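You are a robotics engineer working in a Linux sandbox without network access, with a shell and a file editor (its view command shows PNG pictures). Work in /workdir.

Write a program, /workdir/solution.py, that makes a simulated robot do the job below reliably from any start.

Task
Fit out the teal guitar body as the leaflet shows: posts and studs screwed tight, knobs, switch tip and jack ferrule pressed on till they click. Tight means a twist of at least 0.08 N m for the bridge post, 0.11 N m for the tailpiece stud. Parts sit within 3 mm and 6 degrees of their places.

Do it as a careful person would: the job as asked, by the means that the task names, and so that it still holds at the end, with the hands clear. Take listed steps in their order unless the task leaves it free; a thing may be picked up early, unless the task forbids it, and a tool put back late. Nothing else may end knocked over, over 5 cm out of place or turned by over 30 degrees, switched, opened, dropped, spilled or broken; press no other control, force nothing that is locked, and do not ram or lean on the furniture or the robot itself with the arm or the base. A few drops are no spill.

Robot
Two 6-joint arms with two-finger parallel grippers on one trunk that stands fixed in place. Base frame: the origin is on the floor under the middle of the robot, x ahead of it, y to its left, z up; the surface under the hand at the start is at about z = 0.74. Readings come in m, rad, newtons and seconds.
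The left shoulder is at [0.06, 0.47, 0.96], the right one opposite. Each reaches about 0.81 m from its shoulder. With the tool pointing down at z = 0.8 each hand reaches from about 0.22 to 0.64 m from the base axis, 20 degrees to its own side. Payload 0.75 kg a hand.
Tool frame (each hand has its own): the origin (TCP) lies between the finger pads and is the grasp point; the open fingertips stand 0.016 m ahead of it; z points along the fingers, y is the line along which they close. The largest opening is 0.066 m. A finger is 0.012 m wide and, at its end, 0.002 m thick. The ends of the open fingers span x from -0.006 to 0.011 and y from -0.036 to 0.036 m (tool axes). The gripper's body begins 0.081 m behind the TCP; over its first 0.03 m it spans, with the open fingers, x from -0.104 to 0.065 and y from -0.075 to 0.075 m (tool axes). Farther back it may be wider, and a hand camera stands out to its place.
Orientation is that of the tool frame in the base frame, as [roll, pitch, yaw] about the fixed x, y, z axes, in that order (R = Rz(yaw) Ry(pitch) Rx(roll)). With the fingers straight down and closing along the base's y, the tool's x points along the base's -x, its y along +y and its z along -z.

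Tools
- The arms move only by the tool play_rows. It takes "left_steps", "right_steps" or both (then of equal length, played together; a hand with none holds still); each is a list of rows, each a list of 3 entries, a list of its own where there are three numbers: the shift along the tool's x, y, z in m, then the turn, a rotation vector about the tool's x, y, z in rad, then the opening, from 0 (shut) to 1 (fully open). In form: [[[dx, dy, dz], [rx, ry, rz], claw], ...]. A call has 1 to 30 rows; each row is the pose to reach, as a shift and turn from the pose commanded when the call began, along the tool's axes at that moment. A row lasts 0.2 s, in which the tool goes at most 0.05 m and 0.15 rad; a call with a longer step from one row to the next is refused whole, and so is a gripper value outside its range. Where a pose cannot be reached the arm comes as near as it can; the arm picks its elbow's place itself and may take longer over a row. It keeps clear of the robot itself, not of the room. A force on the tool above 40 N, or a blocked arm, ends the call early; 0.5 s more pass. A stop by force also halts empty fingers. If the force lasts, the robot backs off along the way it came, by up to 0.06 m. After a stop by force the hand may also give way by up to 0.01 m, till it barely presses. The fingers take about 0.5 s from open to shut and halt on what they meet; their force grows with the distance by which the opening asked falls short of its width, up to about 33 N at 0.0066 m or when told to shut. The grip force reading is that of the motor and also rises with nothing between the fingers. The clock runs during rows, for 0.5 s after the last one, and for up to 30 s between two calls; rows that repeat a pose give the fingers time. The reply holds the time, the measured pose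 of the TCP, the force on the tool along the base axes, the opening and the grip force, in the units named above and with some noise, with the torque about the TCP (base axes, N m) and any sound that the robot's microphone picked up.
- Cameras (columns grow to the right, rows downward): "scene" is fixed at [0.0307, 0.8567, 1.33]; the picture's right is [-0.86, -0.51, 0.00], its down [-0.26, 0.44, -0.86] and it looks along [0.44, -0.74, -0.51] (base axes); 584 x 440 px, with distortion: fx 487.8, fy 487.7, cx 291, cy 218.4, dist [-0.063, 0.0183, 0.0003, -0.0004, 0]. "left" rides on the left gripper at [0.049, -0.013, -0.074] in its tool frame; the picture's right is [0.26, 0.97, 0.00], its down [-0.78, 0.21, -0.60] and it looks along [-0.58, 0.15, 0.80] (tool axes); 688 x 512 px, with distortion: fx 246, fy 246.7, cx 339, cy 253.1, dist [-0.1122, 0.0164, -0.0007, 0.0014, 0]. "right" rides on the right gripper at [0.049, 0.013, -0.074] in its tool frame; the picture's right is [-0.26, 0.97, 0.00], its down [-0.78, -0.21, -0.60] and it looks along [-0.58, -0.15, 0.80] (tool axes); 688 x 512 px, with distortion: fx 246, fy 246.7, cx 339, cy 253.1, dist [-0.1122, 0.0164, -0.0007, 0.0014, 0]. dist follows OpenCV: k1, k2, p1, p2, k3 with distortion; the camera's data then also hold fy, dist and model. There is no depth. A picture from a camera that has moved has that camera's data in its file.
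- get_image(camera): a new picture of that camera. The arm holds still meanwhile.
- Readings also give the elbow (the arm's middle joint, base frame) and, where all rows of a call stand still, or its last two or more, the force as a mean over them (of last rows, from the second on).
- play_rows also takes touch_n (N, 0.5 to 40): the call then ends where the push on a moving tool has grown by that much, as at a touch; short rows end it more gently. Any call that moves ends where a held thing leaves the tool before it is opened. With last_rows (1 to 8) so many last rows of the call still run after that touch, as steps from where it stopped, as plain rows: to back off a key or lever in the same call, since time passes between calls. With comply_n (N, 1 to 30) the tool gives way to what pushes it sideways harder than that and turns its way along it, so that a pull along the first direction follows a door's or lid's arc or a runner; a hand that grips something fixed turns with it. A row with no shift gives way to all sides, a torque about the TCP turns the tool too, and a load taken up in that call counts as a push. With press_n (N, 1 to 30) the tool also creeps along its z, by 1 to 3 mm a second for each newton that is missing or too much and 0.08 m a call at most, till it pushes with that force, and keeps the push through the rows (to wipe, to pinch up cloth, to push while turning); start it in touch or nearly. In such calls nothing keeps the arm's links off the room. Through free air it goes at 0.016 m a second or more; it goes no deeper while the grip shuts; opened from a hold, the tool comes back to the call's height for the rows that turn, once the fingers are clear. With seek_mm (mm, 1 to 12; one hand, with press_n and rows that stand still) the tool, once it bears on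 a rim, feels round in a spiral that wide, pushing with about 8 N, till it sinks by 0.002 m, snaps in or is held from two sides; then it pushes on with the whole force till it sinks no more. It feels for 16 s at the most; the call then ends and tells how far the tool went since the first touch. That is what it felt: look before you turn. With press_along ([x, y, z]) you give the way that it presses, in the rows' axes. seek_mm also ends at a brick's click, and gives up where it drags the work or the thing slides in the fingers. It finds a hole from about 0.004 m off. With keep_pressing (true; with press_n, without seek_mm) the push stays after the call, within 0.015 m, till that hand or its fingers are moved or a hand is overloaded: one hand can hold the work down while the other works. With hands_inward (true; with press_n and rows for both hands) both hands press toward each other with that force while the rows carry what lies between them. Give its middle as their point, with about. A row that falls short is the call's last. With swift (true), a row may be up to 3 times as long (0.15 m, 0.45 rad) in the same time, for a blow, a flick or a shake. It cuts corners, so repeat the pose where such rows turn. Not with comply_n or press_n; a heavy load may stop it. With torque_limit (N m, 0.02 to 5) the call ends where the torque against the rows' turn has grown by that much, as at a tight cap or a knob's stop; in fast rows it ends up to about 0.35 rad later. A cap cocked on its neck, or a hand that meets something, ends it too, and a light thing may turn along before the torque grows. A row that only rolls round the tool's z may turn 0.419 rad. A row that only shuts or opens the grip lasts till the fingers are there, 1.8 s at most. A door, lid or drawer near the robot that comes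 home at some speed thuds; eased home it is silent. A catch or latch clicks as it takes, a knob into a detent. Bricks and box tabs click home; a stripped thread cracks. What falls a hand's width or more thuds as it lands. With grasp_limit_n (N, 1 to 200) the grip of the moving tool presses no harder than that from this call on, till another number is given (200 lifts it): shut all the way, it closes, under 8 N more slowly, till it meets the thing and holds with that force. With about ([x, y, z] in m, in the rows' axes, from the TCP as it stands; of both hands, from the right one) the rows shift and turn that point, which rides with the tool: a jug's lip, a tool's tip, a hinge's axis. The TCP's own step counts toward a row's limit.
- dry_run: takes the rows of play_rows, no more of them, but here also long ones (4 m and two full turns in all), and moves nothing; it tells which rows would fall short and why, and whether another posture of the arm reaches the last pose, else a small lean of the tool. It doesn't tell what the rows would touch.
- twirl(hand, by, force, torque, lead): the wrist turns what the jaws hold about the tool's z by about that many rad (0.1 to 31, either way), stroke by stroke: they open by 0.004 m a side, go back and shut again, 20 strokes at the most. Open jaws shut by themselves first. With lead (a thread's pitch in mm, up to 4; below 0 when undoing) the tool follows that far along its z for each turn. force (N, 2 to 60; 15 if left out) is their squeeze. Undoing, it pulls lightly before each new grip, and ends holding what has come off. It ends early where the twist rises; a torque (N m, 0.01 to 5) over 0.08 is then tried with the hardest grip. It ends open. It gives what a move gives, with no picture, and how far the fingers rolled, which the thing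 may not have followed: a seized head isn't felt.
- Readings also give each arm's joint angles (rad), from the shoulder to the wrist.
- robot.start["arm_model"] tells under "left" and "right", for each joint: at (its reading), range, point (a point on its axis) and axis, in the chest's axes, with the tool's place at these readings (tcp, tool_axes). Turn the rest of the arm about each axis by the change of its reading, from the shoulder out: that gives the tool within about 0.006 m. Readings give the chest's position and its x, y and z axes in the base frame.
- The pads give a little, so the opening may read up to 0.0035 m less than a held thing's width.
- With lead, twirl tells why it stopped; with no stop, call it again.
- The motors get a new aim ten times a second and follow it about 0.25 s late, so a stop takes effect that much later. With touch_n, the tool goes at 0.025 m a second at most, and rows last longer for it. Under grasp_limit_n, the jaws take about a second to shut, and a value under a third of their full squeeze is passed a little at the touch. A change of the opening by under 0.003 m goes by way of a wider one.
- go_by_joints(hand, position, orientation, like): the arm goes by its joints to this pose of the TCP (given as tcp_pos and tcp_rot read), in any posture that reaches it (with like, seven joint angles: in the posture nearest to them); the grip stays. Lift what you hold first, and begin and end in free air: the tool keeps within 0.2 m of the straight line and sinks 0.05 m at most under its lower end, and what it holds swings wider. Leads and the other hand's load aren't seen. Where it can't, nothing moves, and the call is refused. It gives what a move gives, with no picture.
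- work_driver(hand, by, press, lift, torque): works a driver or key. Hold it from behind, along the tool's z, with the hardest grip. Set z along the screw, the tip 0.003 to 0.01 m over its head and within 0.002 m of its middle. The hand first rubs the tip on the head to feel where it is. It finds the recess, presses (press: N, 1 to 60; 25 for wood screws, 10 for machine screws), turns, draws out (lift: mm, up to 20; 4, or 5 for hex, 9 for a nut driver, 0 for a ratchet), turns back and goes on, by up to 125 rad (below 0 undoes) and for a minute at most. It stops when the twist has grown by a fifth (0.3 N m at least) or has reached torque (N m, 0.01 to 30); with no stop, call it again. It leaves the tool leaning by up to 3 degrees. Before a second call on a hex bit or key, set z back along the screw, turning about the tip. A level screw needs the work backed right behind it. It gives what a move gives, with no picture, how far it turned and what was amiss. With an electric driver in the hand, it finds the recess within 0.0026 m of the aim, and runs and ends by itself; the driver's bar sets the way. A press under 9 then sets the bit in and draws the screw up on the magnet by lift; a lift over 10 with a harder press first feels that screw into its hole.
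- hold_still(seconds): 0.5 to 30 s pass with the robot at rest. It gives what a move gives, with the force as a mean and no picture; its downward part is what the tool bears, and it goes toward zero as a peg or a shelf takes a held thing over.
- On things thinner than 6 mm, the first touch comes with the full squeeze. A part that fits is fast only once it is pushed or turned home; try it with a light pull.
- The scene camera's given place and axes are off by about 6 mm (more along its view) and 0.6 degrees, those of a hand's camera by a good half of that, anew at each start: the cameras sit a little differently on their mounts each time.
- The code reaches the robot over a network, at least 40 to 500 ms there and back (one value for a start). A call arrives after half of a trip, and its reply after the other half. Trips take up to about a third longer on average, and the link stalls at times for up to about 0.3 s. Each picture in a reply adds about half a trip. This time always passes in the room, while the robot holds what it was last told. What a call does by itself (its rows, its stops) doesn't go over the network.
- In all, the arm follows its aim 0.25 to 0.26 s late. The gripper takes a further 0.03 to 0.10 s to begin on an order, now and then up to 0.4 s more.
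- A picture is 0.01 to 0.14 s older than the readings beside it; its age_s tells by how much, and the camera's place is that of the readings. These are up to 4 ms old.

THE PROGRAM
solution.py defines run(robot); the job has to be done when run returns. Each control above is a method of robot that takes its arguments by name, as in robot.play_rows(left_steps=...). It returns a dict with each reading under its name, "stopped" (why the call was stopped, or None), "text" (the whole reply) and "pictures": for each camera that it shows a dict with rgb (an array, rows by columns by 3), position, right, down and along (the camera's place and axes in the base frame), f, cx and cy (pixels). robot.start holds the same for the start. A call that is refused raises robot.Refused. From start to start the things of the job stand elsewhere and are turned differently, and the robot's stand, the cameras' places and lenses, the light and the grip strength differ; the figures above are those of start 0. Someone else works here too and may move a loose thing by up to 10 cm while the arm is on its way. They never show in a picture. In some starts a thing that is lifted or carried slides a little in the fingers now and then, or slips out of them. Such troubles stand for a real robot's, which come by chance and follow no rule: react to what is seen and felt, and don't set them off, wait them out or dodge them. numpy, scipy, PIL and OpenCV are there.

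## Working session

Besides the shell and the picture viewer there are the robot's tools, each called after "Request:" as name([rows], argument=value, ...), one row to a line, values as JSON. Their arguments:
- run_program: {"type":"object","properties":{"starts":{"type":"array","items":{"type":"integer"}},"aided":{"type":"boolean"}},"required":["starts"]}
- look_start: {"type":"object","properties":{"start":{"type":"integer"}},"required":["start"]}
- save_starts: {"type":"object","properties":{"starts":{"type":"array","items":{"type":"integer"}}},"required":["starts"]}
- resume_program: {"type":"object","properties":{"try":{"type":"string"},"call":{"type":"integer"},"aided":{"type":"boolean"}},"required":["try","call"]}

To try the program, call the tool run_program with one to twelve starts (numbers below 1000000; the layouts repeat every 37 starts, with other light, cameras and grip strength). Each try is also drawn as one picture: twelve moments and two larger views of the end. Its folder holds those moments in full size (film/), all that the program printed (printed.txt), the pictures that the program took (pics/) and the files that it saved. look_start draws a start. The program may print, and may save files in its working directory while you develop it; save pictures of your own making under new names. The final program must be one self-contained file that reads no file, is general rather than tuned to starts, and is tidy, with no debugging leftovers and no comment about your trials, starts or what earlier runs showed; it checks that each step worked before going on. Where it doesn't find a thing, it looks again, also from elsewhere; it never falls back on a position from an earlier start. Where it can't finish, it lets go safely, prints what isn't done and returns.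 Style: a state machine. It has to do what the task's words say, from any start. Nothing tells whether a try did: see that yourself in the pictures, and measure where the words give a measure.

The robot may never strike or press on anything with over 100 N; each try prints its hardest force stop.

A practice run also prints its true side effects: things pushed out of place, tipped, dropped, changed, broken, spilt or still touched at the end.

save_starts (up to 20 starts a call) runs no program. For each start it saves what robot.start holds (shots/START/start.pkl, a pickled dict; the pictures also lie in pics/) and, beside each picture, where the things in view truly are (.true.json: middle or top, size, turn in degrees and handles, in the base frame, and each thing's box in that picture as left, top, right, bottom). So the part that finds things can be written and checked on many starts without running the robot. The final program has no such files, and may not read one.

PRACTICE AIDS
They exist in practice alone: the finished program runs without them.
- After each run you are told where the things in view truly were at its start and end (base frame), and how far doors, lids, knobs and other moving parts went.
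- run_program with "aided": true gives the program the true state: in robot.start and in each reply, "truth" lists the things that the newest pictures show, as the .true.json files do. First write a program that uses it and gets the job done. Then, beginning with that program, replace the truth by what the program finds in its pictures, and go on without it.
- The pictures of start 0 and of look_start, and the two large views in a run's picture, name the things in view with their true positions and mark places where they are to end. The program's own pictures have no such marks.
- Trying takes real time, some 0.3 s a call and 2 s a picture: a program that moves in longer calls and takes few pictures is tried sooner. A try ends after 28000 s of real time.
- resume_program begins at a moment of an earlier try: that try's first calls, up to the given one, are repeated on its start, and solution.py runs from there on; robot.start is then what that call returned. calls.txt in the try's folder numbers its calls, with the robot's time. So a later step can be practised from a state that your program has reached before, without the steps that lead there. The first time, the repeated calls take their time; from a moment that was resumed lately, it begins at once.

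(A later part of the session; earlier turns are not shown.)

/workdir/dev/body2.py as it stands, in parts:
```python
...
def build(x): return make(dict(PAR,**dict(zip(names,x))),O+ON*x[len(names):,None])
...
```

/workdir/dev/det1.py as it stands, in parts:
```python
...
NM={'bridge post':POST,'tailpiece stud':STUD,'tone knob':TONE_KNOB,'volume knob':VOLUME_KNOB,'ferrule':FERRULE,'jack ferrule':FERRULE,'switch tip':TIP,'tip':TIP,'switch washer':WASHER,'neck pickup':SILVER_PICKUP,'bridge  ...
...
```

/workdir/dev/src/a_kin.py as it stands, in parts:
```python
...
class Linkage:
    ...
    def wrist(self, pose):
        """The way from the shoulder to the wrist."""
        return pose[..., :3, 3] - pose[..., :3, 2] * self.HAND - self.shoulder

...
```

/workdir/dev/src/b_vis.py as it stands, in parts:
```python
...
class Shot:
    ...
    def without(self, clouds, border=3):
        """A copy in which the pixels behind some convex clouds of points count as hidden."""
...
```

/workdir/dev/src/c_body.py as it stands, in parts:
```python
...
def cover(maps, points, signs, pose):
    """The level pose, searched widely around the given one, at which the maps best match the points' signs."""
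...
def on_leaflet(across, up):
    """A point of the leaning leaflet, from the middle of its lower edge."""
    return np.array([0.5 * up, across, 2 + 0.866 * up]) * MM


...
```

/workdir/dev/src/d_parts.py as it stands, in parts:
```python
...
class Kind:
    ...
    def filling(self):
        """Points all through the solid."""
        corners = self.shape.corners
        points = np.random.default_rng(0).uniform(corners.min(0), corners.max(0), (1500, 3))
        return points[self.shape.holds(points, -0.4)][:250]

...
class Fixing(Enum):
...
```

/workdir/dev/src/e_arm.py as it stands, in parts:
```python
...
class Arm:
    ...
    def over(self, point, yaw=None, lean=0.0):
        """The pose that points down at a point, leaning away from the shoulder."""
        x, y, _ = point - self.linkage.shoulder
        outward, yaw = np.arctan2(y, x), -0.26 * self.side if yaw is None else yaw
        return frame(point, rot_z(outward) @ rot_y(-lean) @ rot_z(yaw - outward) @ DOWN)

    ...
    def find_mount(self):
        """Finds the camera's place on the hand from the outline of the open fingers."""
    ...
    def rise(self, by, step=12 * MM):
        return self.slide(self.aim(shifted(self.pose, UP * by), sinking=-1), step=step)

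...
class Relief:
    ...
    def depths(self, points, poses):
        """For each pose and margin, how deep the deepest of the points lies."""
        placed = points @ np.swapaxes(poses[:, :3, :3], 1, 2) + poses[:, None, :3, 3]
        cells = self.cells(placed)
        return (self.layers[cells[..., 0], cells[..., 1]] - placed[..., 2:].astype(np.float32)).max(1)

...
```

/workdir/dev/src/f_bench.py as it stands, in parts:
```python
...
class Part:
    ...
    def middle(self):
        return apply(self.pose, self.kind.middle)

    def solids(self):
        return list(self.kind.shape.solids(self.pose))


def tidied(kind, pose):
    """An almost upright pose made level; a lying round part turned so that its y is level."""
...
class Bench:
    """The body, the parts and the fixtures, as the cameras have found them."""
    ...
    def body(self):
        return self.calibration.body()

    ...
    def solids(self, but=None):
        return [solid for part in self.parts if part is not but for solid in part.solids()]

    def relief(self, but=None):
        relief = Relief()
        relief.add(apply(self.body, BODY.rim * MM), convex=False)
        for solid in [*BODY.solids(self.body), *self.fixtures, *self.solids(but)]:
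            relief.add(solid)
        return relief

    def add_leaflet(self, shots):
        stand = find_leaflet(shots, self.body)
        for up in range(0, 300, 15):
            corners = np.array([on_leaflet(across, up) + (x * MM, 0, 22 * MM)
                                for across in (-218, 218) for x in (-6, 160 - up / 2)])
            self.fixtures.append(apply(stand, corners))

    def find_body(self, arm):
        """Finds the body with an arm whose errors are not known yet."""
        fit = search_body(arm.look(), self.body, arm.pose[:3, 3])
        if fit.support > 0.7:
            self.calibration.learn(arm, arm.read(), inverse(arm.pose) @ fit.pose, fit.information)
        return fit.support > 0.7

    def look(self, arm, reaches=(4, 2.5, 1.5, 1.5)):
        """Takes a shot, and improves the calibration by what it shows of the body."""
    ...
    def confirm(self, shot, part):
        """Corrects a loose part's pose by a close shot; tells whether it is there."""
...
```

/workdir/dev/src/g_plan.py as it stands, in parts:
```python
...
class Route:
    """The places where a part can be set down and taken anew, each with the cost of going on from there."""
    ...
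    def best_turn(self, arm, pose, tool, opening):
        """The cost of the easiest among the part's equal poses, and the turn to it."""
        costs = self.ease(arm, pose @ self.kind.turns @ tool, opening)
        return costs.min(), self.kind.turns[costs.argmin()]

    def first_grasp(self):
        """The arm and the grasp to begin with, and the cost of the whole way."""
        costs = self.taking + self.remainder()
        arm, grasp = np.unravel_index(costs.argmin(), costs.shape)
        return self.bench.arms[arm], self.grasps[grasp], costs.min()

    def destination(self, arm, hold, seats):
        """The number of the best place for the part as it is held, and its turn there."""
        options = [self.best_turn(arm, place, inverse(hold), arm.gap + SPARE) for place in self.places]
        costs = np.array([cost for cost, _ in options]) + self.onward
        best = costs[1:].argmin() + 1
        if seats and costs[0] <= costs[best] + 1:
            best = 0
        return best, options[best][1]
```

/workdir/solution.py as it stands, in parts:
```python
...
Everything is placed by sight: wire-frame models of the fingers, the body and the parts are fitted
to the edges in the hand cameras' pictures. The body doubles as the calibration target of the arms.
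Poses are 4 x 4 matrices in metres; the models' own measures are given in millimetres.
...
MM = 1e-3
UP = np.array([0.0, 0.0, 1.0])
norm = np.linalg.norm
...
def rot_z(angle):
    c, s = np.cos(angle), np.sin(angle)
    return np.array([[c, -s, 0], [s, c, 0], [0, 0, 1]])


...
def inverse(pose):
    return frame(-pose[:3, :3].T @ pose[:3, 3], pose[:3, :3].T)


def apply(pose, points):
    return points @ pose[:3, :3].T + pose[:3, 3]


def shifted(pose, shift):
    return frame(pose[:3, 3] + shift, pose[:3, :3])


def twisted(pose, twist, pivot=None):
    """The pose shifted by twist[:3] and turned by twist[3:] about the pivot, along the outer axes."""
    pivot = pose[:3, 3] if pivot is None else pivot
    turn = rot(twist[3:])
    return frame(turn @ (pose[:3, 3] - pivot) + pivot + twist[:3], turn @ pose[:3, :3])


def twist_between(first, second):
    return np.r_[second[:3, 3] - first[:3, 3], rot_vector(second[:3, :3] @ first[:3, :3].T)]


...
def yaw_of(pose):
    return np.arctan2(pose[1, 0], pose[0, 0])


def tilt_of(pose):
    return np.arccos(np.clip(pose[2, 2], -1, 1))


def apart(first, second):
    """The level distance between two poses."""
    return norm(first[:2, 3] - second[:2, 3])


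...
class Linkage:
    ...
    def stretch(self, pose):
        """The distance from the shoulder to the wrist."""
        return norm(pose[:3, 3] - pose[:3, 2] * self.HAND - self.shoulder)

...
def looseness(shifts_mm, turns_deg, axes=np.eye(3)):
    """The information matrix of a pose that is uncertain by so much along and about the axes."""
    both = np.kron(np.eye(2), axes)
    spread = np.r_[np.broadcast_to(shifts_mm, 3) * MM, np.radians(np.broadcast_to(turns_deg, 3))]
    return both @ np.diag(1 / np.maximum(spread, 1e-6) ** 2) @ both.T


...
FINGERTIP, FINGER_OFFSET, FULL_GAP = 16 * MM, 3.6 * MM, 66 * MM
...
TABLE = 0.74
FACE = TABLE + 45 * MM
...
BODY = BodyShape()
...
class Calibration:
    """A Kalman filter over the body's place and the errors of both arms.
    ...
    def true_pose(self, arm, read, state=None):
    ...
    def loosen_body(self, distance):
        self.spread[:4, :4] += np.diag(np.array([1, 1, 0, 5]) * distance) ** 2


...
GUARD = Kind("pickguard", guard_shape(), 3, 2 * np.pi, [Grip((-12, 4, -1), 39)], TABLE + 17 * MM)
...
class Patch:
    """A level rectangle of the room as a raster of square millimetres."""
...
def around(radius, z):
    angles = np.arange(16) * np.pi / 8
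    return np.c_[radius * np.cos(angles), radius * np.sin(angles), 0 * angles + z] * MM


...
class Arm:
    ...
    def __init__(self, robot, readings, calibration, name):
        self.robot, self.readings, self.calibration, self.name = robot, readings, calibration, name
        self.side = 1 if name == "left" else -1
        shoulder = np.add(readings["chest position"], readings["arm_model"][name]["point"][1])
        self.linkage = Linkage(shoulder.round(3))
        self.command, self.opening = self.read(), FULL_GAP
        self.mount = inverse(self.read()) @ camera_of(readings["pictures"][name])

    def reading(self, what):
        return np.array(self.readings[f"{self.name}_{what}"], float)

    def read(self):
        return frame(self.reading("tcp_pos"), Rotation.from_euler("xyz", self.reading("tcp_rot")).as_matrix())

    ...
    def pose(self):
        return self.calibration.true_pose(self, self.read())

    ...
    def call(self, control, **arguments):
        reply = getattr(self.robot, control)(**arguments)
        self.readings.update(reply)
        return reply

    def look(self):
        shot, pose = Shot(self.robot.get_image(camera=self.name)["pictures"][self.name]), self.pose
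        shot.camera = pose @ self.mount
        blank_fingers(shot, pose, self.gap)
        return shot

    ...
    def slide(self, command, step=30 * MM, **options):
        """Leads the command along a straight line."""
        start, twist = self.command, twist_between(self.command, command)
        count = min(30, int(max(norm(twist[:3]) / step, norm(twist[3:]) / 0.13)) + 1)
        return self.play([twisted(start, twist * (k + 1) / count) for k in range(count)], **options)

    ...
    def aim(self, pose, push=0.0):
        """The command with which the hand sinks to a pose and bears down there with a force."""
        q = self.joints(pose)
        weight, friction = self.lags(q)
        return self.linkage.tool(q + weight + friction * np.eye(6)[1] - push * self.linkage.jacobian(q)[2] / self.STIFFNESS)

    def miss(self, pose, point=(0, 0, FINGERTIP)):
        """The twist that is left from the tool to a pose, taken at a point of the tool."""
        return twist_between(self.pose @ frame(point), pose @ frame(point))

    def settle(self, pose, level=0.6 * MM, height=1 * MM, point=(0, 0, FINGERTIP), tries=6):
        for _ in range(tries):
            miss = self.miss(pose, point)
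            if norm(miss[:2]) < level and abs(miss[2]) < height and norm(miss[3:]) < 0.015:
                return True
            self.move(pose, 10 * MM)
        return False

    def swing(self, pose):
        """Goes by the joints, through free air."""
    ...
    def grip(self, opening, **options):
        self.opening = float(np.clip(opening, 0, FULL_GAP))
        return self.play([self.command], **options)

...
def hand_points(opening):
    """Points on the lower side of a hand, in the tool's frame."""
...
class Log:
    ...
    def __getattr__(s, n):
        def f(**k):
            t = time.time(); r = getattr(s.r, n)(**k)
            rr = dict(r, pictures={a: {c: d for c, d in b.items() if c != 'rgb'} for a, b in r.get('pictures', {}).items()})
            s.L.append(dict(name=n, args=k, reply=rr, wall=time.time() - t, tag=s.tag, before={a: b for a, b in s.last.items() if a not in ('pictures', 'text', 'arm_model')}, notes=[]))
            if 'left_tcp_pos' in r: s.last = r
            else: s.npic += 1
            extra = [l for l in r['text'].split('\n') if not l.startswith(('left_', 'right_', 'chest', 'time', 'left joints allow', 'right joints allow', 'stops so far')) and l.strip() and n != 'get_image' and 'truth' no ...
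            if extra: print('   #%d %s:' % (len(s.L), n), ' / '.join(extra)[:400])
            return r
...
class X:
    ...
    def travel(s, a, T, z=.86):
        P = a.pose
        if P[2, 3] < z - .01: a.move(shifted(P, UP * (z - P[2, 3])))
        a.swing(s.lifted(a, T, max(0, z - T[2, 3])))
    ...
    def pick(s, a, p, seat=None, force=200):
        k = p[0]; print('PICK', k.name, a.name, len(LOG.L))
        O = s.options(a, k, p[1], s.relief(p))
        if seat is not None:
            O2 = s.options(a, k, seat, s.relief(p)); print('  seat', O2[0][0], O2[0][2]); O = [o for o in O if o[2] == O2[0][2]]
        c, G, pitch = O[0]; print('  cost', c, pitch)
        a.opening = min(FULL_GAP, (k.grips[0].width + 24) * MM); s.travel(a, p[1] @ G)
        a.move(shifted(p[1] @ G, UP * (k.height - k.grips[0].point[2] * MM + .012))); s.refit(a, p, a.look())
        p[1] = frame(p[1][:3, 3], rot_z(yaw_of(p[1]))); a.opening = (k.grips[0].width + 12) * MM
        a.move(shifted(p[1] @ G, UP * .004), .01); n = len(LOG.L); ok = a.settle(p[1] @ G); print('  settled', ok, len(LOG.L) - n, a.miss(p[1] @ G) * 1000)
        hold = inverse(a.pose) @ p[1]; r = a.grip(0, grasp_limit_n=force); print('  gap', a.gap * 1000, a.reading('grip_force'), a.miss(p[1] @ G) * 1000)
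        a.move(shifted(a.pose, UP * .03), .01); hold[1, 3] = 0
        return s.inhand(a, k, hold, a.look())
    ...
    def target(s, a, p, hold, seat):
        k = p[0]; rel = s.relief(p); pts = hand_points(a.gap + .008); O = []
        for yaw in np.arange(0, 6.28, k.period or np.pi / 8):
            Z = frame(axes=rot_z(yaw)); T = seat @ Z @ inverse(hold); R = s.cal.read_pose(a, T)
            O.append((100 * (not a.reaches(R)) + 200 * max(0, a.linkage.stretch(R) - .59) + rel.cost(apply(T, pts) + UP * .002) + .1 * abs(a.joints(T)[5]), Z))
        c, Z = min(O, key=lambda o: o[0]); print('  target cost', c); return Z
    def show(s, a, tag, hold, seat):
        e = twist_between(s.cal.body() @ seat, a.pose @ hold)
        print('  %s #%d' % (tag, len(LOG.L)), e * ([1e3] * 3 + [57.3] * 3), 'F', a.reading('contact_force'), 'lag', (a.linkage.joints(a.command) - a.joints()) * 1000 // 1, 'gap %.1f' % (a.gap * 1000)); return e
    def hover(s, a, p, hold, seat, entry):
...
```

```bash
cd /workdir/dev; python3 - <<'E'
s=open('src/f_bench.py').read()
s=s.replace('''        for up in range(0, 300, 15):
            corners = np.array([on_leaflet(across, up) + (x * MM, 0, 22 * MM)
                                for across in (-218, 218) for x in (-6, 160 - up / 2)])
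            self.fixtures.append(apply(stand, corners))
''','''        self.fixtures.append(apply(stand, np.array(list(product((0, 150), (-214, 214), [3]))) * MM))
        for up in range(0, 300, 15):
            strip = [on_leaflet(*corner) - (5 * MM, 0, 0) for corner in product((-217, 217), (up, up + 15))]
            self.fixtures.append(apply(stand, np.array(strip)))
''')
open('src/f_bench.py','w').write(s)
E
cat > src/h_job.py <<'E'
# ---------------------------------------------------------------- a part in the hand

class Load:
    """A held part on its way down to a target. Heights are those of its base over the target, in mm."""

    def __init__(self, bench, arm, part):
        self.bench, self.arm, self.part = bench, arm, part
        self.hold = inverse(arm.pose) @ part.pose
        self.target, self.offset, self.gap = np.eye(4), np.zeros(6), 0.0

    def lost(self):
        self.part.pose = self.arm.pose @ self.hold
        return self.arm.gap < max(1.5 * MM, min(self.gap - 6 * MM, 0.6 * self.gap))

    def goal(self, height):
        return shifted(self.bench.body @ self.target @ inverse(self.hold), UP * height * MM)

    def error(self):
        """The twist from the target to the part's base."""
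        return -self.arm.miss(self.goal(0), self.hold[:3, 3])

    def height(self):
        return self.error()[2] / MM

    def off_centre(self):
        """How far the part's ends lie beside their places, in mm."""
        error, kind = self.error(), self.part.kind
        return (norm(error[:2]) + abs(error[5]) * kind.radius * 0.8 * bool(kind.period)) / MM

    def command(self, height, push=0.0, aside=0.0):
        return self.arm.aim(shifted(twisted(self.goal(height), self.offset), aside), push)

    def sink(self, height, push=0.0):
        return self.arm.slide(self.command(height, push), step=4 * MM)

    def line_up(self, *heights):
        for height in heights:
            self.sink(height)
            self.offset -= 0.55 * (self.error() - np.eye(6)[2] * height * MM) * (1, 1, 1, 0, 0, 1)
            self.offset = np.clip(self.offset, -0.006, 0.006)

    def stir(self, top, bottom, radius, push):
        """Bears down while the aim goes round a small circle, beginning on the shoulder's side."""
        x, y, _ = -self.arm.linkage.wrist(self.arm.pose)
        circle = around(radius * MM, 6) @ rot_z(np.arctan2(y, x) - 2).T
        heights = np.maximum(np.linspace(top, bottom - (top - bottom) * 0.4, 8)[1:], bottom)
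        self.arm.slide(*(self.command(height, push, aside) for height, aside in zip(heights, [*circle, 0])))

    def work_down(self, top, bottom, rounds=2):
        """Feels the part from one height down to another; tells whether it got there."""
        for n in range(rounds):
            self.stir(bottom if n else top, bottom - 0.8, 0.8 + 0.8 * n, 1 + n)
            if self.height() < bottom:
                return True
            self.offset -= 0.7 * self.error() * (1, 1, 0, 0, 0, 1)
        return False

    def inspect(self):
        """Looks how the part lies in the fingers; returns the twist from how it was thought to lie, or None."""
        arm, kind = self.arm, self.part.kind
        self.part.pose = arm.pose @ self.hold
        self.bench.calibration.loosen_body(0.5 * MM)
        shot = self.bench.look(arm)
        tool = arm.pose
        prior = looseness((2, 0.6, 2), (4, 6, 3), tool[:3, :3])
        fit = search_shape([shot], kind.shape, tool @ self.hold, prior, 0.85 * kind.support, 30, apply(tool, PAD_END))
        if fit.support < 0.55 * kind.support:
            return None
        before, self.hold, self.part.pose = self.hold, inverse(tool) @ fit.pose, fit.pose
        return twist_between(before, self.hold)

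    def let_go(self):
        arm = self.arm
        self.part.pose = tidied(self.part.kind, arm.pose @ self.hold)
        arm.grip(arm.gap + SPARE)
        arm.rise(30 * MM, 8 * MM)


# ---------------------------------------------------------------- the job

class State(Enum):
    SURVEY = auto()
    NEXT_STEP = auto()
    SEARCH = auto()
    PLAN = auto()
    APPROACH = auto()
    TAKE = auto()
    CARRY = auto()
    SET_DOWN = auto()
    INSERT = auto()
    PRESS = auto()
    SCREW = auto()
    VERIFY = auto()
    WITHDRAW = auto()
    END = auto()


class Job:
    """The state machine. Each state is the method of its name, which returns the next state."""

    MOST_GRASPS, MOST_INSERTIONS = 12, 8

    def __init__(self, robot):
        self.robot, self.bench = robot, Bench(robot)
        self.arm = self.step = self.part = self.route = self.grasp = self.turn = self.load = None
        self.last_seen = None
        self.grasps = self.insertions = self.searches = 0

    def run(self, state=State.SURVEY):
        while state is not State.END:
            state = getattr(self, state.name.lower())()

    def steps_left(self):
        return [step for step in LEAFLET if all(part.step is not step for part in self.bench.parts)]

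    def park(self, arm):
        if arm.pose[2, 3] < FACE + 70 * MM:
            arm.rise(FACE + 90 * MM - arm.pose[2, 3], 40 * MM)
        arm.swing(arm.over((0.32, 0.38 * arm.side, 0.94)))

    def use(self, arm):
        if self.arm not in (None, arm):
            self.park(self.arm)
        self.arm = arm

    def view(self, point, yaw=None, lean=0.0, **options):
        self.arm.swing(self.arm.over(point, yaw, lean))
        return self.bench.look(self.arm, **options)

    def calibrate(self, arm):
        """Finds the hand's camera and the arm's errors; returns the shots of the body."""
        side = arm.side
        for x, y in ((0.5, 0.4), (0.42, 0.25), (0.56, 0.5)):
            arm.swing(arm.over((x, y * side, 0.92)))
            if arm.find_mount():
                break
        for x, y in ((0.36, 0.11), (0.4, 0.06), (0.36, 0.2)):
            arm.swing(arm.over((x, 0.03 + y * side, 0.98)))
            if self.bench.find_body(arm):
                y = np.clip((self.bench.body[1, 3] - 0.05) * side + 0.08, 0.05, 0.3) * side
                return [self.view(point, yaw * side, reaches=(9, 6, 4, 3, 2, 1.5))
                        for point, yaw in (((0.44, y, 0.93), -1.5), ((0.42, y, 0.9), 0.6))]
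        return []

    def sweep(self, y=0.36, yaw=None):
        """Shots of the arm's side of the table, and the patch that they cover."""
        side = self.arm.side
        shots = [self.view((x, y * side, 0.94), yaw, lean) for x, lean in ((0.32, 0), (0.44, 0), (0.56, 0), (0.65, 0.35))]
        return shots, Patch((0.22, min(0, 0.66 * side)), (0.82, max(0.05, 0.72 * side)))

    def survey(self):
        bench, overview = self.bench, []
        self.park(bench.arms[1])
        for arm in bench.arms:
            self.use(arm)
            body_shots = self.calibrate(arm)
            if not body_shots:
                print("The guitar body was not found.")
                return State.WITHDRAW
            shots, patch = self.sweep()
            overview += body_shots + shots[2:]
            shots = [shot.without([apply(bench.body, BODY.rim * MM)], 1) for shot in shots + body_shots]
            for kind in bench.SIDES[arm.name]:
                bench.search(shots, patch, kind, [kind.shelf])
                if kind is GUARD and not bench.missing(GUARD):
                    bench.fixtures += TRAY.solids(bench.parts[-1].pose)
        bench.add_leaflet(overview)
        return State.NEXT_STEP

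    def next_step(self):
        if not self.steps_left():
            return State.WITHDRAW
        self.step, self.last_seen, self.grasps, self.searches = self.steps_left()[0], None, 0, 0
        return State.PLAN

    def miss_part(self):
        """Forgets a part that is no longer where it was."""
        self.bench.parts.remove(self.part)
        self.last_seen, self.searches = self.part.pose, 0
        return State.SEARCH

    def search(self):
        """Looks for the step's part, first where it was seen last and then everywhere."""
        bench, kind = self.bench, self.step.kind
        self.searches += 1 + (self.searches == 0 and self.last_seen is None)
        if self.searches > 7:
            print(f"No {kind.name} was found.")
            return State.WITHDRAW
        self.arm.opening = FULL_GAP
        self.arm.rise(max(0, FACE + 90 * MM - self.arm.pose[2, 3]), 30 * MM)
        if self.searches == 1:
            shots, patch = self.views_around(self.last_seen[:2, 3])
        else:
            home = kind in bench.SIDES["right"]
            self.use(bench.arms[home != (self.searches in (4, 7))])
            if self.searches in (3, 4):
                shots, patch = self.views_around(bench.body[:2, 3] - (0.08, 0.04 - 0.1 * self.arm.side))
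            else:
                shots, patch = self.sweep(*{5: (0.27, 0.5), 6: (0.48, -0.5)}.get(self.searches, ()))
        missing = bench.missing(kind)
        bench.search(shots, patch, kind, list(dict.fromkeys([kind.shelf, TABLE, FACE])))
        return State.PLAN if bench.missing(kind) < missing else State.SEARCH

    def views_around(self, spot):
        arm, shots = self.arm, []
        for shift in ((0.03, -0.05), (0.08, 0.02), (-0.02, 0.04)):
            point = np.array([*(spot + shift), 0.92])
            point[0] = np.clip(point[0], 0.28, 0.65)
            beyond = norm((point - arm.linkage.shoulder)[:2]) - 0.56
            shots.append(self.view(point, lean=np.clip(beyond / arm.linkage.HAND, 0, 0.5)))
        return shots, Patch(spot - 0.17, spot + 0.17)

    def plan(self):
        loose = [part for part in self.bench.parts if part.kind is self.step.kind and not part.step]
        if not loose:
            return State.SEARCH
        self.part = min(loose, key=lambda part: apart(part.pose, self.bench.body @ self.step.seat()))
        self.route = Route(self.bench, self.part, self.step)
        arm, self.grasp, cost = self.route.first_grasp()
        self.grasps += 1
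        if self.grasps > self.MOST_GRASPS or cost == np.inf:
            print(f"The {self.step.kind.name} could not be brought to its place.")
            return State.WITHDRAW
        self.turn = self.route.best_turn(arm, self.part.pose, self.grasp.tool, self.grasp.width + SPARE)[1]
        self.use(arm)
        return State.APPROACH

    def approach(self):
        arm, part = self.arm, self.part
        tool = part.pose @ self.turn @ self.grasp.tool
        clearance = np.concatenate(part.solids())[:, 2].max() - apply(tool, PAD_END)[2] + 16 * MM
        arm.opening = min(FULL_GAP, self.grasp.width + 24 * MM)
        arm.travel(shifted(tool, UP * clearance), self.bench.relief(), hand_points(arm.opening), 22 * MM)
        seen_twice = self.last_seen is not None and apart(self.last_seen, part.pose) < 8 * MM
        if self.bench.confirm(self.bench.look(arm), part) or seen_twice:
            return State.TAKE
        return self.miss_part()

    def take(self):
        arm, part, width = self.arm, self.part, self.grasp.width
        tool = part.pose @ self.turn @ self.grasp.tool
        arm.opening = min(FULL_GAP, width + SPARE)
        above = arm.miss(tool)[2] * -1 - 14 * MM
        arm.settle(shifted(tool, UP * above), 2 * MM, 6 * MM, 3)
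        arm.settle(tool, 0.9 * MM, 0.9 * MM)
        self.load = load = Load(self.bench, arm, part)
        arm.grip(0, grasp_limit_n=200)
        load.gap, self.insertions = arm.gap, 0
        if abs(arm.gap + MM - width) > (3 if self.grasp.seats else 8) * MM or arm.gap < 3 * MM:
            if self.last_seen is not None and arm.gap < 3 * MM:
                self.bench.decoys.append(copy(part))
            arm.grip(width + SPARE)
            arm.rise(40 * MM)
            return self.miss_part()
        load.hold[1, 3] -= (load.hold @ self.turn @ self.grasp.tool)[1, 3]
        return State.CARRY

    def carry(self):
        """Brings the part over its seat or a place to set it down, and looks at it there."""
        arm, load, route, step = self.arm, self.load, self.route, self.step
        for _ in range(3):
            number, turn = route.destination(arm, load.hold, self.grasp.seats and self.insertions < self.MOST_INSERTIONS)
            load.target = (inverse(self.bench.body) @ route.places[number] if number else step.seat(0)) @ turn
            load.offset = np.zeros(6)
            points = apply(load.hold, np.r_[step.kind.shape.corners, step.kind.filling[:80]])
            hover = load.goal(9 if number else step.entry + 9)
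            hover = shifted(hover, UP * max(0, route.relief.depths(points, hover[None])[0, 0] + 7 * MM))
            arm.travel(hover, route.relief, np.r_[points, hand_points(arm.gap)], 16 * MM)
            if load.lost():
                return self.miss_part()
            change = load.inspect()
            if change is None or norm(change[:3]) < 4 * MM and norm(change[3:]) < 0.1:
                break
        return State.SET_DOWN if number else State.INSERT

    def set_down(self):
        load = self.load
        load.line_up(5, 2)
        for height in (-0.7, -1.7, -3):
            load.sink(height)
            if load.height() < 0.7:
                break
        if load.lost():
            return self.miss_part()
        load.let_go()
        self.part.pose = tidied(self.step.kind, shifted(self.part.pose, -UP * (self.part.pose - self.bench.body @ load.target)[2, 3]))
        self.last_seen = None
        return State.PLAN

    def insert(self):
        load, step = self.load, self.step
        self.insertions += 1
        inside = max(min(step.entry, 0 if step.fixing is Fixing.SCREWED else np.inf) - 2.2, step.home + 1.7)
        for _ in range(2):
            load.line_up(step.entry + 5, step.entry + 2)
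            if step.fixing is Fixing.LAID:
                for _ in range(6):
                    load.sink(-0.8)
                    if load.off_centre() < 0.6:
                        break
                    load.offset -= 0.6 * load.error() * (1, 1, 0, 0, 0, 1)
                entered = load.off_centre() < 0.6
            else:
                entered = load.work_down(step.entry, max(inside, step.entry - 2.2))
                entered = entered and (load.height() < inside or load.work_down(load.height(), inside, 4))
            if load.lost():
                return State.VERIFY
            if entered:
                break
            load.sink(step.entry + 16)
        else:
            return State.CARRY
        if step.fixing is Fixing.SCREWED:
            return State.SCREW
        load.sink(step.home, 2)
        if step.fixing is Fixing.PRESSED:
            return State.PRESS
        if load.height() > step.home + 1.7:
            load.work_down(step.home, step.home + 1.7, 3)
        load.let_go()
        return State.VERIFY

    def press(self):
        load, step = self.load, self.step
        for push in (6, 10, 14, 18, 22, 26):
            load.sink(step.home, push)
            if "snap" in self.bench.readings["text"]:
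                break
        load.sink(step.home, 0)
        load.let_go()
        return State.VERIFY

    def screw(self):
        return State.WITHDRAW

    def verify(self):
        """Looks whether the part sits in its place."""
        bench, step, part = self.bench, self.step, self.part
        self.arm.grip(min(FULL_GAP, self.grasp.width + 26 * MM))
        bench.calibration.loosen_body(1 * MM)
        shot = bench.look(self.arm)
        seat = shifted(bench.body @ self.load.target, UP * step.home * MM)
        shape = step.kind.shape.above(-step.home - 0.5)
        fit = search_shape([shot], shape, seat, looseness((1.5, 1.5, 2), 3), 0.8 * step.kind.support, pivot=apply(seat, step.kind.middle))
        part.pose, part.step = seat, step
        self.verdict = fit, twist_between(seat, fit.pose)
        return State.NEXT_STEP

    def withdraw(self):
        if self.arm.opening < MM:
            self.arm.grip(self.arm.gap + SPARE)
        self.park(self.arm)
        for step in self.steps_left():
            print(f"Not done: the {step.kind.name}.")
        return State.END


def run(robot):
    Job(robot).run()
E
cat > devlog.py <<'E'


# ---- development hooks
import pickle, time, traceback, builtins, io, base64, zlib
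np.set_printoptions(linewidth=200, suppress=True, precision=1)
_out = open('out.txt', 'w')
def print(*a, **k): builtins.print(*a, **k, file=_out, flush=True)
U = np.array([1e3] * 3 + [57.3] * 3)
KINDS = {k.name: k for ks in Bench.SIDES.values() for k in ks}
RESUME = None
class Log:
    def __init__(s, robot): s.r = robot; s.L = []; s.Refused = robot.Refused; s.start = robot.start; s.last = robot.start; s.tag = ''; s.npic = 0; s.n0 = 0; s.snaps = {}
    @property
    def n(s): return s.n0 + len(s.L)
    def __getattr__(s, n):
        def f(**k):
            t = time.time(); r = getattr(s.r, n)(**k)
            rr = dict(r, pictures={a: {c: d for c, d in b.items() if c != 'rgb'} for a, b in r.get('pictures', {}).items()})
            s.L.append(dict(name=n, n=s.n + 1, args=k, reply=rr, wall=time.time() - t, tag=s.tag, before={a: b for a, b in s.last.items() if a not in ('pictures', 'text', 'arm_model', 'truth')}, notes=[]))
            if 'left_tcp_pos' in r: s.last = r
            else: s.npic += 1
            extra = [l for l in r['text'].split('\n') if not l.startswith(('left_', 'right_', 'chest', 'time', 'left joints allow', 'right joints allow', 'stops so far')) and l.strip() and n != 'get_image' and 'truth' not in l]
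            if extra: print('   !#%d %s:' % (s.n, n), ' / '.join(extra)[:500].replace('; the commanded pose is now the measured one', ';M'))
            return r
        return f
    def note(s, **k):
        if s.L: s.L[-1]['notes'].append(k)
    def save(s): pickle.dump(s.L, open('log.pkl', 'wb')); pickle.dump(s.snaps, open('snaps.pkl', 'wb'))
class Pk(pickle.Pickler):
    def persistent_id(s, o):
        if isinstance(o, Kind): return ('k', o.name)
        if isinstance(o, Step): return ('s', ALL.index(o))
        if isinstance(o, Log): return ('r', 0)
        if isinstance(o, Route): return ('n', 0)
        if isinstance(o, type) and globals().get(o.__name__) is o and o.__module__ == Job.__module__: return ('c', o.__name__)
class Up(pickle.Unpickler):
    def persistent_load(s, p): return {'k': lambda v: KINDS[v], 's': lambda v: ALL[v], 'r': lambda v: LOG, 'n': lambda v: None, 'c': lambda v: globals()[v]}[p[0]](p[1])
ALL = list(LEAFLET)
def snap(job):
    job.bench.readings.pop('pictures', None); job.bench.readings.pop('truth', None); b = io.BytesIO(); Pk(b).dump(job); return zlib.compress(b.getvalue())
def wrap(cls, name, after):
    f = getattr(cls, name)
    def g(self, *a, **k):
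        r = f(self, *a, **k); after(self, r, *a, **k); return r
    setattr(cls, name, g)
def wrap_state(st):
    f = getattr(Job, st.name.lower())
    def g(self):
        LOG.snaps.setdefault(LOG.n, (st.name, snap(self))); LOG.tag = st.name
        if st.name != 'NEXT_STEP': print(' %s #%d t%.0f' % (st.name, LOG.n, LOG.last['time']))
        r = f(self)
        if st.name == 'NEXT_STEP' and r.name == 'PLAN': print('STEP', ALL.index(self.step), self.step.kind.name, '#%d t%.0f' % (LOG.n, LOG.last['time'])); LOG.save()
        if st.name == 'SURVEY': print('  body', self.bench.calibration.state[:4] * U[:4])
        if st.name == 'VERIFY' and hasattr(self, 'verdict'): print('  VERDICT %.2f' % self.verdict[0].support, self.verdict[1] * U)
        return r
    setattr(Job, st.name.lower(), g)
def lean(T): return np.degrees(np.arccos(np.clip(-T[2, 2], -1, 1)))
def hooks():
    global search_shape
    for st in State:
        if st.name != 'END': wrap_state(st)
    wrap(Bench, 'look', lambda s, r, arm, **k: LOG.note(camera=r.camera, T=arm.pose, gap=arm.gap, body=s.body, parts=[(p.kind.name, p.pose, bool(p.step)) for p in s.parts]))
    _learn = Calibration.learn
    def learn(s, arm, read, seen, info):
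        d = (s.body() @ inverse(seen) - s.true_pose(arm, read))[:3, 3] / MM; _learn(s, arm, read, seen, info); print('   cal#%d' % LOG.n, d)
    Calibration.learn = learn
    _ss = search_shape
    def search_shape(shots, shape, pose, *a, **k):
        f = _ss(shots, shape, pose, *a, **k); nm = [n for n, kk in KINDS.items() if kk.shape.table is shape.table]
        print('   fit#%d %.2f' % (LOG.n, f.support), twist_between(pose, f.pose) * U); LOG.note(kind=nm[0] if nm else None, pose=f.pose, guess=pose, support=f.support); return f
    _si = Bench.sightings
    def sightings(s, shots, patch, kind, floor, tilt):
        r = sorted(_si(s, shots, patch, kind, floor, tilt), key=lambda v: -v[0])
        if r and r[0][0] > .5: print('   see', kind.name, floor, tilt, ' '.join('%.2f(%d,%d)' % (m, *(p.middle[:2] / MM)) for m, p in r[:3]))
        return r
    Bench.sightings = sightings
    wrap(Route, 'first_grasp', lambda s, r: print('   plan', r[0].name, 'cost %.1f gcost %.1f lean %.0f seats %d' % (r[2], r[1].cost, lean(r[1].tool), r[1].seats), apply(r[1].tool, PAD_END) / MM, 'places', len(s.places)))
    wrap(Route, 'destination', lambda s, r, arm, hold, seats: print('   dest', r[0], s.places[r[0]][:3, 3] / MM, 'tilt %.0f lean %.0f cost %.1f + %.1f stretch %.3f' % (np.degrees(tilt_of(s.places[r[0]])), lean(s.places[r[0]] @ r[1] @ inverse(hold)), s.best_turn(arm, s.places[r[0]], inverse(hold), arm.gap + SPARE)[0], s.onward[r[0]], arm.linkage.stretch(s.places[r[0]] @ r[1] @ inverse(hold)))))
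    def show(tag): return lambda s, r, *a, **k: print('    %s%s' % (tag, np.array(a, float)), (s.error() * U)[[0, 1, 2, 5]], 'F', s.arm.reading('contact_force').round().astype(int))
    wrap(Load, 'sink', show('sink')); wrap(Load, 'stir', show('stir'))
    wrap(Arm, 'settle', lambda s, r, pose, *a: print('    settle#%d' % LOG.n, s.miss(pose)[:3] / MM))
    wrap(Arm, 'grip', lambda s, r, o, **k: o < MM and print('    gap %.1f' % (s.gap / MM), s.reading('grip_force')))
    wrap(Arm, 'travel', lambda s, r, goal, *a: print('    travel#%d' % LOG.n, s.miss(goal)[:3] / MM, 'gap %.1f' % (s.gap / MM)))
def run(robot):
    global LOG
    LOG = Log(robot); t = time.time(); hooks(); job = None
    try:
        if RESUME:
            LOG.n0, st, blob = pickle.loads(base64.b64decode(RESUME)); job = Up(io.BytesIO(zlib.decompress(blob))).load()
            job.bench.readings.update({k: v for k, v in robot.start.items() if k != 'pictures'}); resumed(job)
            if st not in ('NEXT_STEP', 'PLAN', 'SEARCH', 'WITHDRAW'): job.route = Route(job.bench, job.part, job.step)
            job.run(State[st])
        else: job = Job(LOG); job.run()
    except Exception: print(traceback.format_exc()[-1500:]); builtins.print(traceback.format_exc()[-400:])
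    finally:
        LOG.save(); m = 'calls %d pics %d sim %.0f wall %.0f cpu %.0f left %s' % (LOG.n, LOG.npic, LOG.last['time'], time.time() - t, time.process_time(), [ALL.index(s) for s in job.steps_left()] if job else '?'); print(m); builtins.print(m)
def resumed(job): pass
E
cat > build.py <<'E'
import sys,glob,pickle,base64
# usage: build.py [extra.py ...] [run:call]   |  build.py final
src=''.join(open(f).read() for f in sorted(glob.glob('/workdir/dev/src/*.py')))
if sys.argv[1:]!=['final']:
    src+=open('/workdir/dev/devlog.py').read()
    for a in sys.argv[1:]:
        if ':' in a:
            r,c=a.split(':'); S=pickle.load(open(f'/workdir/runs/{r}/snaps.pkl','rb')); print('resume at',S[int(c)][0])
            src+='RESUME = %r\n'%base64.b64encode(pickle.dumps((int(c),*S[int(c)])))
        else: src+=open(a).read()
open('/workdir/solution.py','w').write(src); compile(src,'solution.py','exec')
E
cat > y1.py <<'E'
def screw(self):
    a, load = self.arm, self.load
    for k in range(4):
        r = a.call('twirl', hand=a.name, by=10., lead=1.25, force=20, torque=0.2); a.command = a.read()
        print('    twirl', (load.error() * U), a.reading('contact_force'), a.reading('wrist_torque') * 100, a.gap, LOG.last['time'])
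        if r['stopped']: break
    a.opening = a.gap; a.rise(.03)
    return State.VERIFY
Job.screw = screw
LEAFLET[:] = LEAFLET[1:2]
E
python3 build.py y1.py
cat > plan1.py <<'E'
from det1 import *
import types
def bench_of(st):
    r=pickle.load(open(f'/workdir/shots/{st}/start.pkl','rb')); b=Bench(types.SimpleNamespace(start=r))
    V=[p for p in A if p['st']==st]; B=V[0]['body']; b.calibration.state[:4]=[*B[:3,3],yaw_of(B)]
    b.parts=[Part(NM[t['name']],tidied(NM[t['name']],t['pose'])) for t in TR[st].values()]
    b.fixtures+=TRAY.solids([p for p in b.parts if p.kind is GUARD][0].pose)
    return b
def lean(T): return np.degrees(np.arccos(np.clip(-T[2, 2], -1, 1)))
def simulate(b,steps=LEAFLET):
    o=[]
    for step in steps:
        part=min([p for p in b.parts if p.kind is step.kind and not p.step],key=lambda p:apart(p.pose,b.body@step.seat())); s=step.kind.name.split()[-1][:4]+':'
        for n in range(5):
            R=Route(b,part,step); arm,g,c=R.first_grasp()
            if c==np.inf: s+='INF'; break
            b.readings[arm.name+'_finger_gap']=g.width-.001
            i,turn=R.destination(arm,inverse(g.tool),g.seats); part.pose=R.places[i]
            s+='%s%.0f%s[%.0f]'%(arm.name[0].upper(),lean(g.tool),'' if g.seats else '*',c)+('(%d,%d%s%s)'%(*(part.pose[:2,3]*100),'b' if part.pose[2,3]>.77 else '','L' if tilt_of(part.pose)>.1 else '') if i else '')
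            if i==0: break
        part.step=step; part.pose=b.body@step.seat(); o.append(s)
    return o
if __name__=='__main__':
    for st in TR:
        t=time.time(); b=bench_of(st); print(st,b.body[1,3].round(2),' '.join(simulate(b)),round(time.time()-t))
E
python3 plan1.py
```

```text
1 0.08 post:R32[5] post:R20[3] tail:R0[4](29,0)L0[0] stud:R0*[5](37,0b)L0[1] stud:R32[5] brid:R0[4](31,-1)L0[0] pick:R24[3] pick:R4[0] ring:R24[3] ring:R4[0] pick:L4[0] ferr:L0[0] wash:L0[5](29,-3)R12[1] tip:L0[5](30,-1)R12[1] knob:L0[0] knob:L0[0] knob:L4[0] knob:L0[0] 10
2 0.19 post:R12*[5](37,3b)L0[1] post:R0*[5](37,0b)L0[1] tail:R0[4](29,-3)L0[0] stud:R0*[5](37,0b)L0[1] stud:R0*[5](37,0b)L0[1] brid:R0[4](29,2)L0[0] pick:R0[4](29,-3)L0[0] pick:R24[4] ring:R16*[8](29,4)L0[0] ring:R24[5] pick:L0[0] ferr:L4[1] wash:L28[3] tip:L24[4] knob:L0[0] knob:L4[0] knob:L4[0] knob:L0[0] 12
3 0.04 post:R24[3] post:R12[1] tail:R0[4](29,-3)L0[0] stud:R0*[5](34,1b)L4[1] stud:R24[4] brid:R24[3] pick:R12[1] pick:R0[0] ring:R24[3] ring:R0[0] pick:L16[1] ferr:L0[0] wash:L4[4](29,-5)R4[0] tip:L0[4](34,0b)R4[0] knob:L0[0] knob:L0[0] knob:L0[0] knob:L0[0] 11
5 0.13 post:R4*[5](38,0b)L0[1] post:R4*[5](36,-3b)L4[1] tail:R4[4](30,0)L0[0] stud:R0*[5](37,0b)L0[1] stud:R0*[5](37,0b)L0[1] brid:R0[4](31,1)L0[0] pick:R40[8] pick:R12[1] ring:R0[4](29,4)L0[0] ring:R12[1] pick:L4[0] ferr:L0[0] wash:L0[5](29,3)R16[1] tip:L4[5](31,3)R16[1] knob:L0[0] knob:L0[0] knob:L0[0] knob:L4[0] 14
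6 0.07 post:R32[5] post:R20[3] tail:R24[7](36,3b)L0[0] stud:R0*[5](37,0b)L0[1] stud:R0*[5](37,0b)L0[1] brid:R0[4](31,0)L0[0] pick:R20[2] pick:R0[0] ring:R20[3] ring:R0[0] pick:L8[0] ferr:L0[0] wash:L0[4](29,-1)R8[0] tip:L0[5](31,-3)R8[1] knob:L0[0] knob:L12[1] knob:L0[0] knob:L0[0] 12
8 0.02 post:R20[3] post:R12[1] tail:R0[4](35,0b)L0[0] stud:R0*[5](36,-3b)L8[1] stud:R20[2] brid:R24[3] pick:R8[1] pick:R0[0] ring:R8[1] ring:R4[0] pick:L16[2] ferr:L40[6] wash:L8[4](29,-7)R4[0] tip:L0[4](33,3b)R4[0] knob:L4[0] knob:L0[0] knob:L0[0] knob:L0[0] 10
```

Request:
run_program(starts=[2,5])

```text
start 2: the program ran to its end; ended at 209 s after 72 calls; force stops 0; side effects: none; picture: runs/012_start2/film.png
truly, at the start (base frame, m): neck pickup middle [0.491, -0.147, 0.752], turned -87.0 degrees; pickup ring middle [0.676, -0.304, 0.744], turned 160.0 degrees; bridge pickup middle [0.318, -0.186, 0.752], turned 123.0 degrees; pickup ring middle [0.583, -0.377, 0.744], turned -161.0 degrees; guitar bridge middle [0.356, -0.299, 0.746], turned -157.0 degrees; tailpiece middle [0.453, -0.271, 0.746], turned 45.0 degrees; white pickguard middle [0.549, 0.48, 0.758], turned -81.0 degrees; switch washer middle [0.465, 0.522, 0.757], turned -81.0 degrees; bridge post middle [0.449, -0.378, 0.754], turned -89.0 degrees; tailpiece stud middle [0.409, -0.385, 0.755], turned 148.0 degrees; bridge post middle [0.629, -0.263, 0.754], turned -65.0 degrees; tailpiece stud middle [0.515, -0.238, 0.749], turned -179.0 degrees; volume knob middle [0.388, 0.44, 0.747], turned 10.0 degrees; volume knob middle [0.292, 0.376, 0.747], turned -10.0 degrees; tone knob middle [0.4, 0.535, 0.747], turned 106.0 degrees; switch tip middle [0.631, 0.432, 0.749], turned -73.0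 degrees
truly, at the end (base frame, m): neck pickup middle [0.491, -0.147, 0.752], turned -87.0 degrees; pickup ring middle [0.676, -0.304, 0.744], turned 160.0 degrees; bridge pickup middle [0.318, -0.186, 0.752], turned 123.0 degrees; pickup ring middle [0.583, -0.377, 0.744], turned -161.0 degrees; guitar bridge middle [0.356, -0.299, 0.746], turned -157.0 degrees; tailpiece middle [0.453, -0.271, 0.746], turned 45.0 degrees; white pickguard middle [0.549, 0.48, 0.758], turned -81.0 degrees; switch washer middle [0.465, 0.522, 0.757], turned -81.0 degrees; bridge post middle [0.449, -0.378, 0.754], turned -89.0 degrees; tailpiece stud middle [0.409, -0.385, 0.755], turned 148.0 degrees; bridge post middle [0.426, 0.178, 0.792], turned -152.0 degrees; tailpiece stud middle [0.515, -0.238, 0.749], turned -179.0 degrees; volume knob middle [0.388, 0.44, 0.747], turned 10.0 degrees; volume knob middle [0.292, 0.376, 0.747], turned -10.0 degrees; tone knob middle [0.4, 0.535, 0.747], turned 106.0 degrees; tone knob middle [0.637, 0.629, 0.747], turned 3.0 degrees
calls 72 pics 21 sim 209 wall 208 cpu 40 left []

start 5: the program ran to its end; ended at 146 s after 67 calls; force stops 0; side effects: none; picture: runs/012_start5/film.png
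truly, at the start (base frame, m): neck pickup middle [0.337, -0.193, 0.752], turned -91.0 degrees; pickup ring middle [0.578, -0.443, 0.744], turned -137.0 degrees; bridge pickup middle [0.723, -0.279, 0.752], turned 140.0 degrees; pickup ring middle [0.449, -0.194, 0.744], turned 93.0 degrees; guitar bridge middle [0.342, -0.297, 0.746], turned -12.0 degrees; tailpiece middle [0.325, -0.401, 0.746], turned 65.0 degrees; white pickguard middle [0.589, 0.431, 0.758], turned -91.0 degrees; switch washer middle [0.515, 0.488, 0.757], turned -91.0 degrees; bridge post middle [0.467, -0.301, 0.754], turned -109.0 degrees; tailpiece stud middle [0.492, -0.237, 0.755], turned 17.0 degrees; bridge post middle [0.286, -0.339, 0.754], turned 117.0 degrees; tailpiece stud middle [0.392, -0.311, 0.755], turned 44.0 degrees; volume knob middle [0.267, 0.166, 0.747], turned -99.0 degrees; volume knob middle [0.298, 0.401, 0.747], turned -133.0 degrees; tone knob middle [0.409, 0.565, 0.747], turned -150.0 degrees; tone knob middle [0.433, 0.517, 0.747], turned -12.0 degrees
truly, at the end (base frame, m): neck pickup middle [0.337, -0.193, 0.752], turned -91.0 degrees; pickup ring middle [0.578, -0.443, 0.744], turned -137.0 degrees; bridge pickup middle [0.723, -0.279, 0.752], turned 140.0 degrees; pickup ring middle [0.449, -0.194, 0.744], turned 93.0 degrees; guitar bridge middle [0.342, -0.297, 0.746], turned -12.0 degrees; tailpiece middle [0.325, -0.401, 0.746], turned 65.0 degrees; white pickguard middle [0.589, 0.431, 0.758], turned -91.0 degrees; switch washer middle [0.515, 0.488, 0.757], turned -91.0 degrees; bridge post middle [0.426, 0.128, 0.793], turned 152.0 degrees; tailpiece stud middle [0.492, -0.237, 0.755], turned 17.0 degrees; bridge post middle [0.286, -0.339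, 0.754], turned 117.0 degrees; tailpiece stud middle [0.392, -0.311, 0.755], turned 44.0 degrees; volume knob middle [0.267, 0.166, 0.747], turned -99.0 degrees; volume knob middle [0.298, 0.401, 0.747], turned -133.0 degrees; tone knob middle [0.409, 0.565, 0.747], turned -150.0 degrees; tone knob middle [0.433, 0.517, 0.747], turned -12.0 degrees
calls 67 pics 21 sim 146 wall 163 cpu 34 left []
```

```bash
cd /workdir/runs; grep -v "   see" 012_start2/out.txt | cut -c1-420; sed -n '/INSERT/,$p' 012_start5/out.txt | cut -c1-420
```

```text
 SURVEY #0 t0
   cal#5 [  7.  -89.2   2.4]
   cal#7 [-3.3  4.8  0.1]
   cal#9 [-0.5 -0.1 -0.1]
   cal#11 [0.  0.1 0.7]
   cal#13 [-0.  -0.1  0.4]
   cal#15 [ 0.2 -0.2 -0.1]
   cal#22 [-26.6  -0.7   4.6]
   cal#24 [-1.7  0.  -1.4]
   cal#26 [0.4 0.9 0.5]
  body [461.1 185.9 785.  -88.4]
STEP 1 bridge post #34 t46
 PLAN #34 t46
   plan right cost 5.1 gcost 0.0 lean 12 seats 0 [ 0.6  0.  13.5] places 11
 APPROACH #34 t46
    travel#35 [ 0.  -1.  -1.6] gap 44.0
   fit#36 0.80 [ 2.1 -1.3  0.2 -0.   0.   0. ]
 TAKE #36 t71
    settle#37 [ 0.9 -0.9  0.5]
    settle#42 [-1.7 -0.6 -1.1]
    gap 18.2 33.2
 CARRY #43 t79
   dest 5 [371.1  32.  785. ] tilt 0 lean 13 cost 0.3 + 4.5 stretch 0.552
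    travel#44 [ 1.8 -0.3 -0.5] gap 18.2
   cal#45 [-1.4 -0.2 -0.2]
   fit#45 0.80 [ 1.8  2.3  1.6  3.8 -2.8  0.2]
 SET_DOWN #45 t83
    sink[5.] [-2.6 -0.2  2.5  0.3] F [ -8 -11   0]
    sink[2.] [-1.1 -0.7  1.1  0.1] F [ -8 -13   1]
    sink[-0.7] [-1.3 -1.1 -1.4  0. ] F [ -7 -11   0]
 PLAN #50 t88
   plan left cost 0.5 gcost 0.5 lean 0 seats 1 [-3.6  0.  13. ] places 11
 APPROACH #52 t92
    travel#53 [ 0.3  2.5 -2.8] gap 44.0
   cal#54 [ 0.2 -0.5 -0.3]
   fit#54 0.88 [-1.2 -1.7 -1.1  0.   0.1 -0. ]
 TAKE #54 t96
    settle#55 [-0.5 -0.9  0.5]
    settle#59 [ 0.3 -0.   0.5]
    gap 18.2 33.5
 CARRY #60 t102
   dest 0 [424.  185.3 774. ] tilt 0 lean 0 cost 0.0 + 0.0 stretch 0.464
    travel#61 [-2.5 -0.  -2.1] gap 18.2
   cal#62 [ 0.1 -0.1 -0.4]
   fit#62 0.76 [-1.5  0.5  1.8 -2.6 -0.3 -0.5]
 INSERT #62 t105
    sink[5.] [-1.7  2.3  3.1  0.2] F [-8  7  1]
    sink[2.] [-1.1  1.7  1.4  0.2] F [-7  6  3]
    stir[ 0.  -3.   0.8  1. ] [-1.   0.3 -4.3 -0.2] F [-5  5  1]
 SCREW #65 t109
   !#66 twirl: fingers rolled: 2.67 / strokes: 5
    twirl [   4.1   -1.1   -7.6   -1.7   11.6 -174.9] [ 0.6 -0.7  1. ] [ 7. 11. 13.] 0.0656 168.8
   !#67 twirl: stopped: the force on the tool changed by as much as was asked;M / fingers rolled: 0.0 / strokes: 0
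    twirl [   2.4   -1.6   -7.1   -3.3   14.2 -175.2] [-4.1  3.6  0.6] [-14. -11.   0.] 0.0656 202.3
 VERIFY #68 t204
   cal#70 [0.3 0.3 0.1]
   fit#70 0.88 [-0.9  0.9  2.6  1.7  1.2  0. ]
  VERDICT 0.88 [-0.9  0.9  2.6  1.7  1.2  0. ]
 WITHDRAW #70 t205
calls 72 pics 21 sim 209 wall 208 cpu 40 left []
 INSERT #58 t97
    sink[5.] [-1.6  1.3  2.1  0.1] F [-7  6  1]
    sink[2.] [-1.   0.7  1.   0.1] F [-7  7  1]
    stir[ 0.  -3.   0.8  1. ] [-0.2  0.1 -4.1 -0.3] F [-3  4  1]
 SCREW #61 t101
   !#62 twirl: fingers rolled: 2.618 / strokes: 2 / stopped: the grip shut on nothing
    twirl [ 5.7 -1.5  0.2  0.5 -1.  30.5] [ 4.1 -2.7  2.5] [ 4. 15.  3.] 0.0031 140.2
 VERIFY #63 t142
   cal#65 [0.2 0.  0. ]
   fit#65 0.80 [-0.3 -0.1  4.3 -0.3  0.9 -0. ]
  VERDICT 0.80 [-0.3 -0.1  4.3 -0.3  0.9 -0. ]
 WITHDRAW #65 t143
calls 67 pics 21 sim 146 wall 163 cpu 34 left []
```

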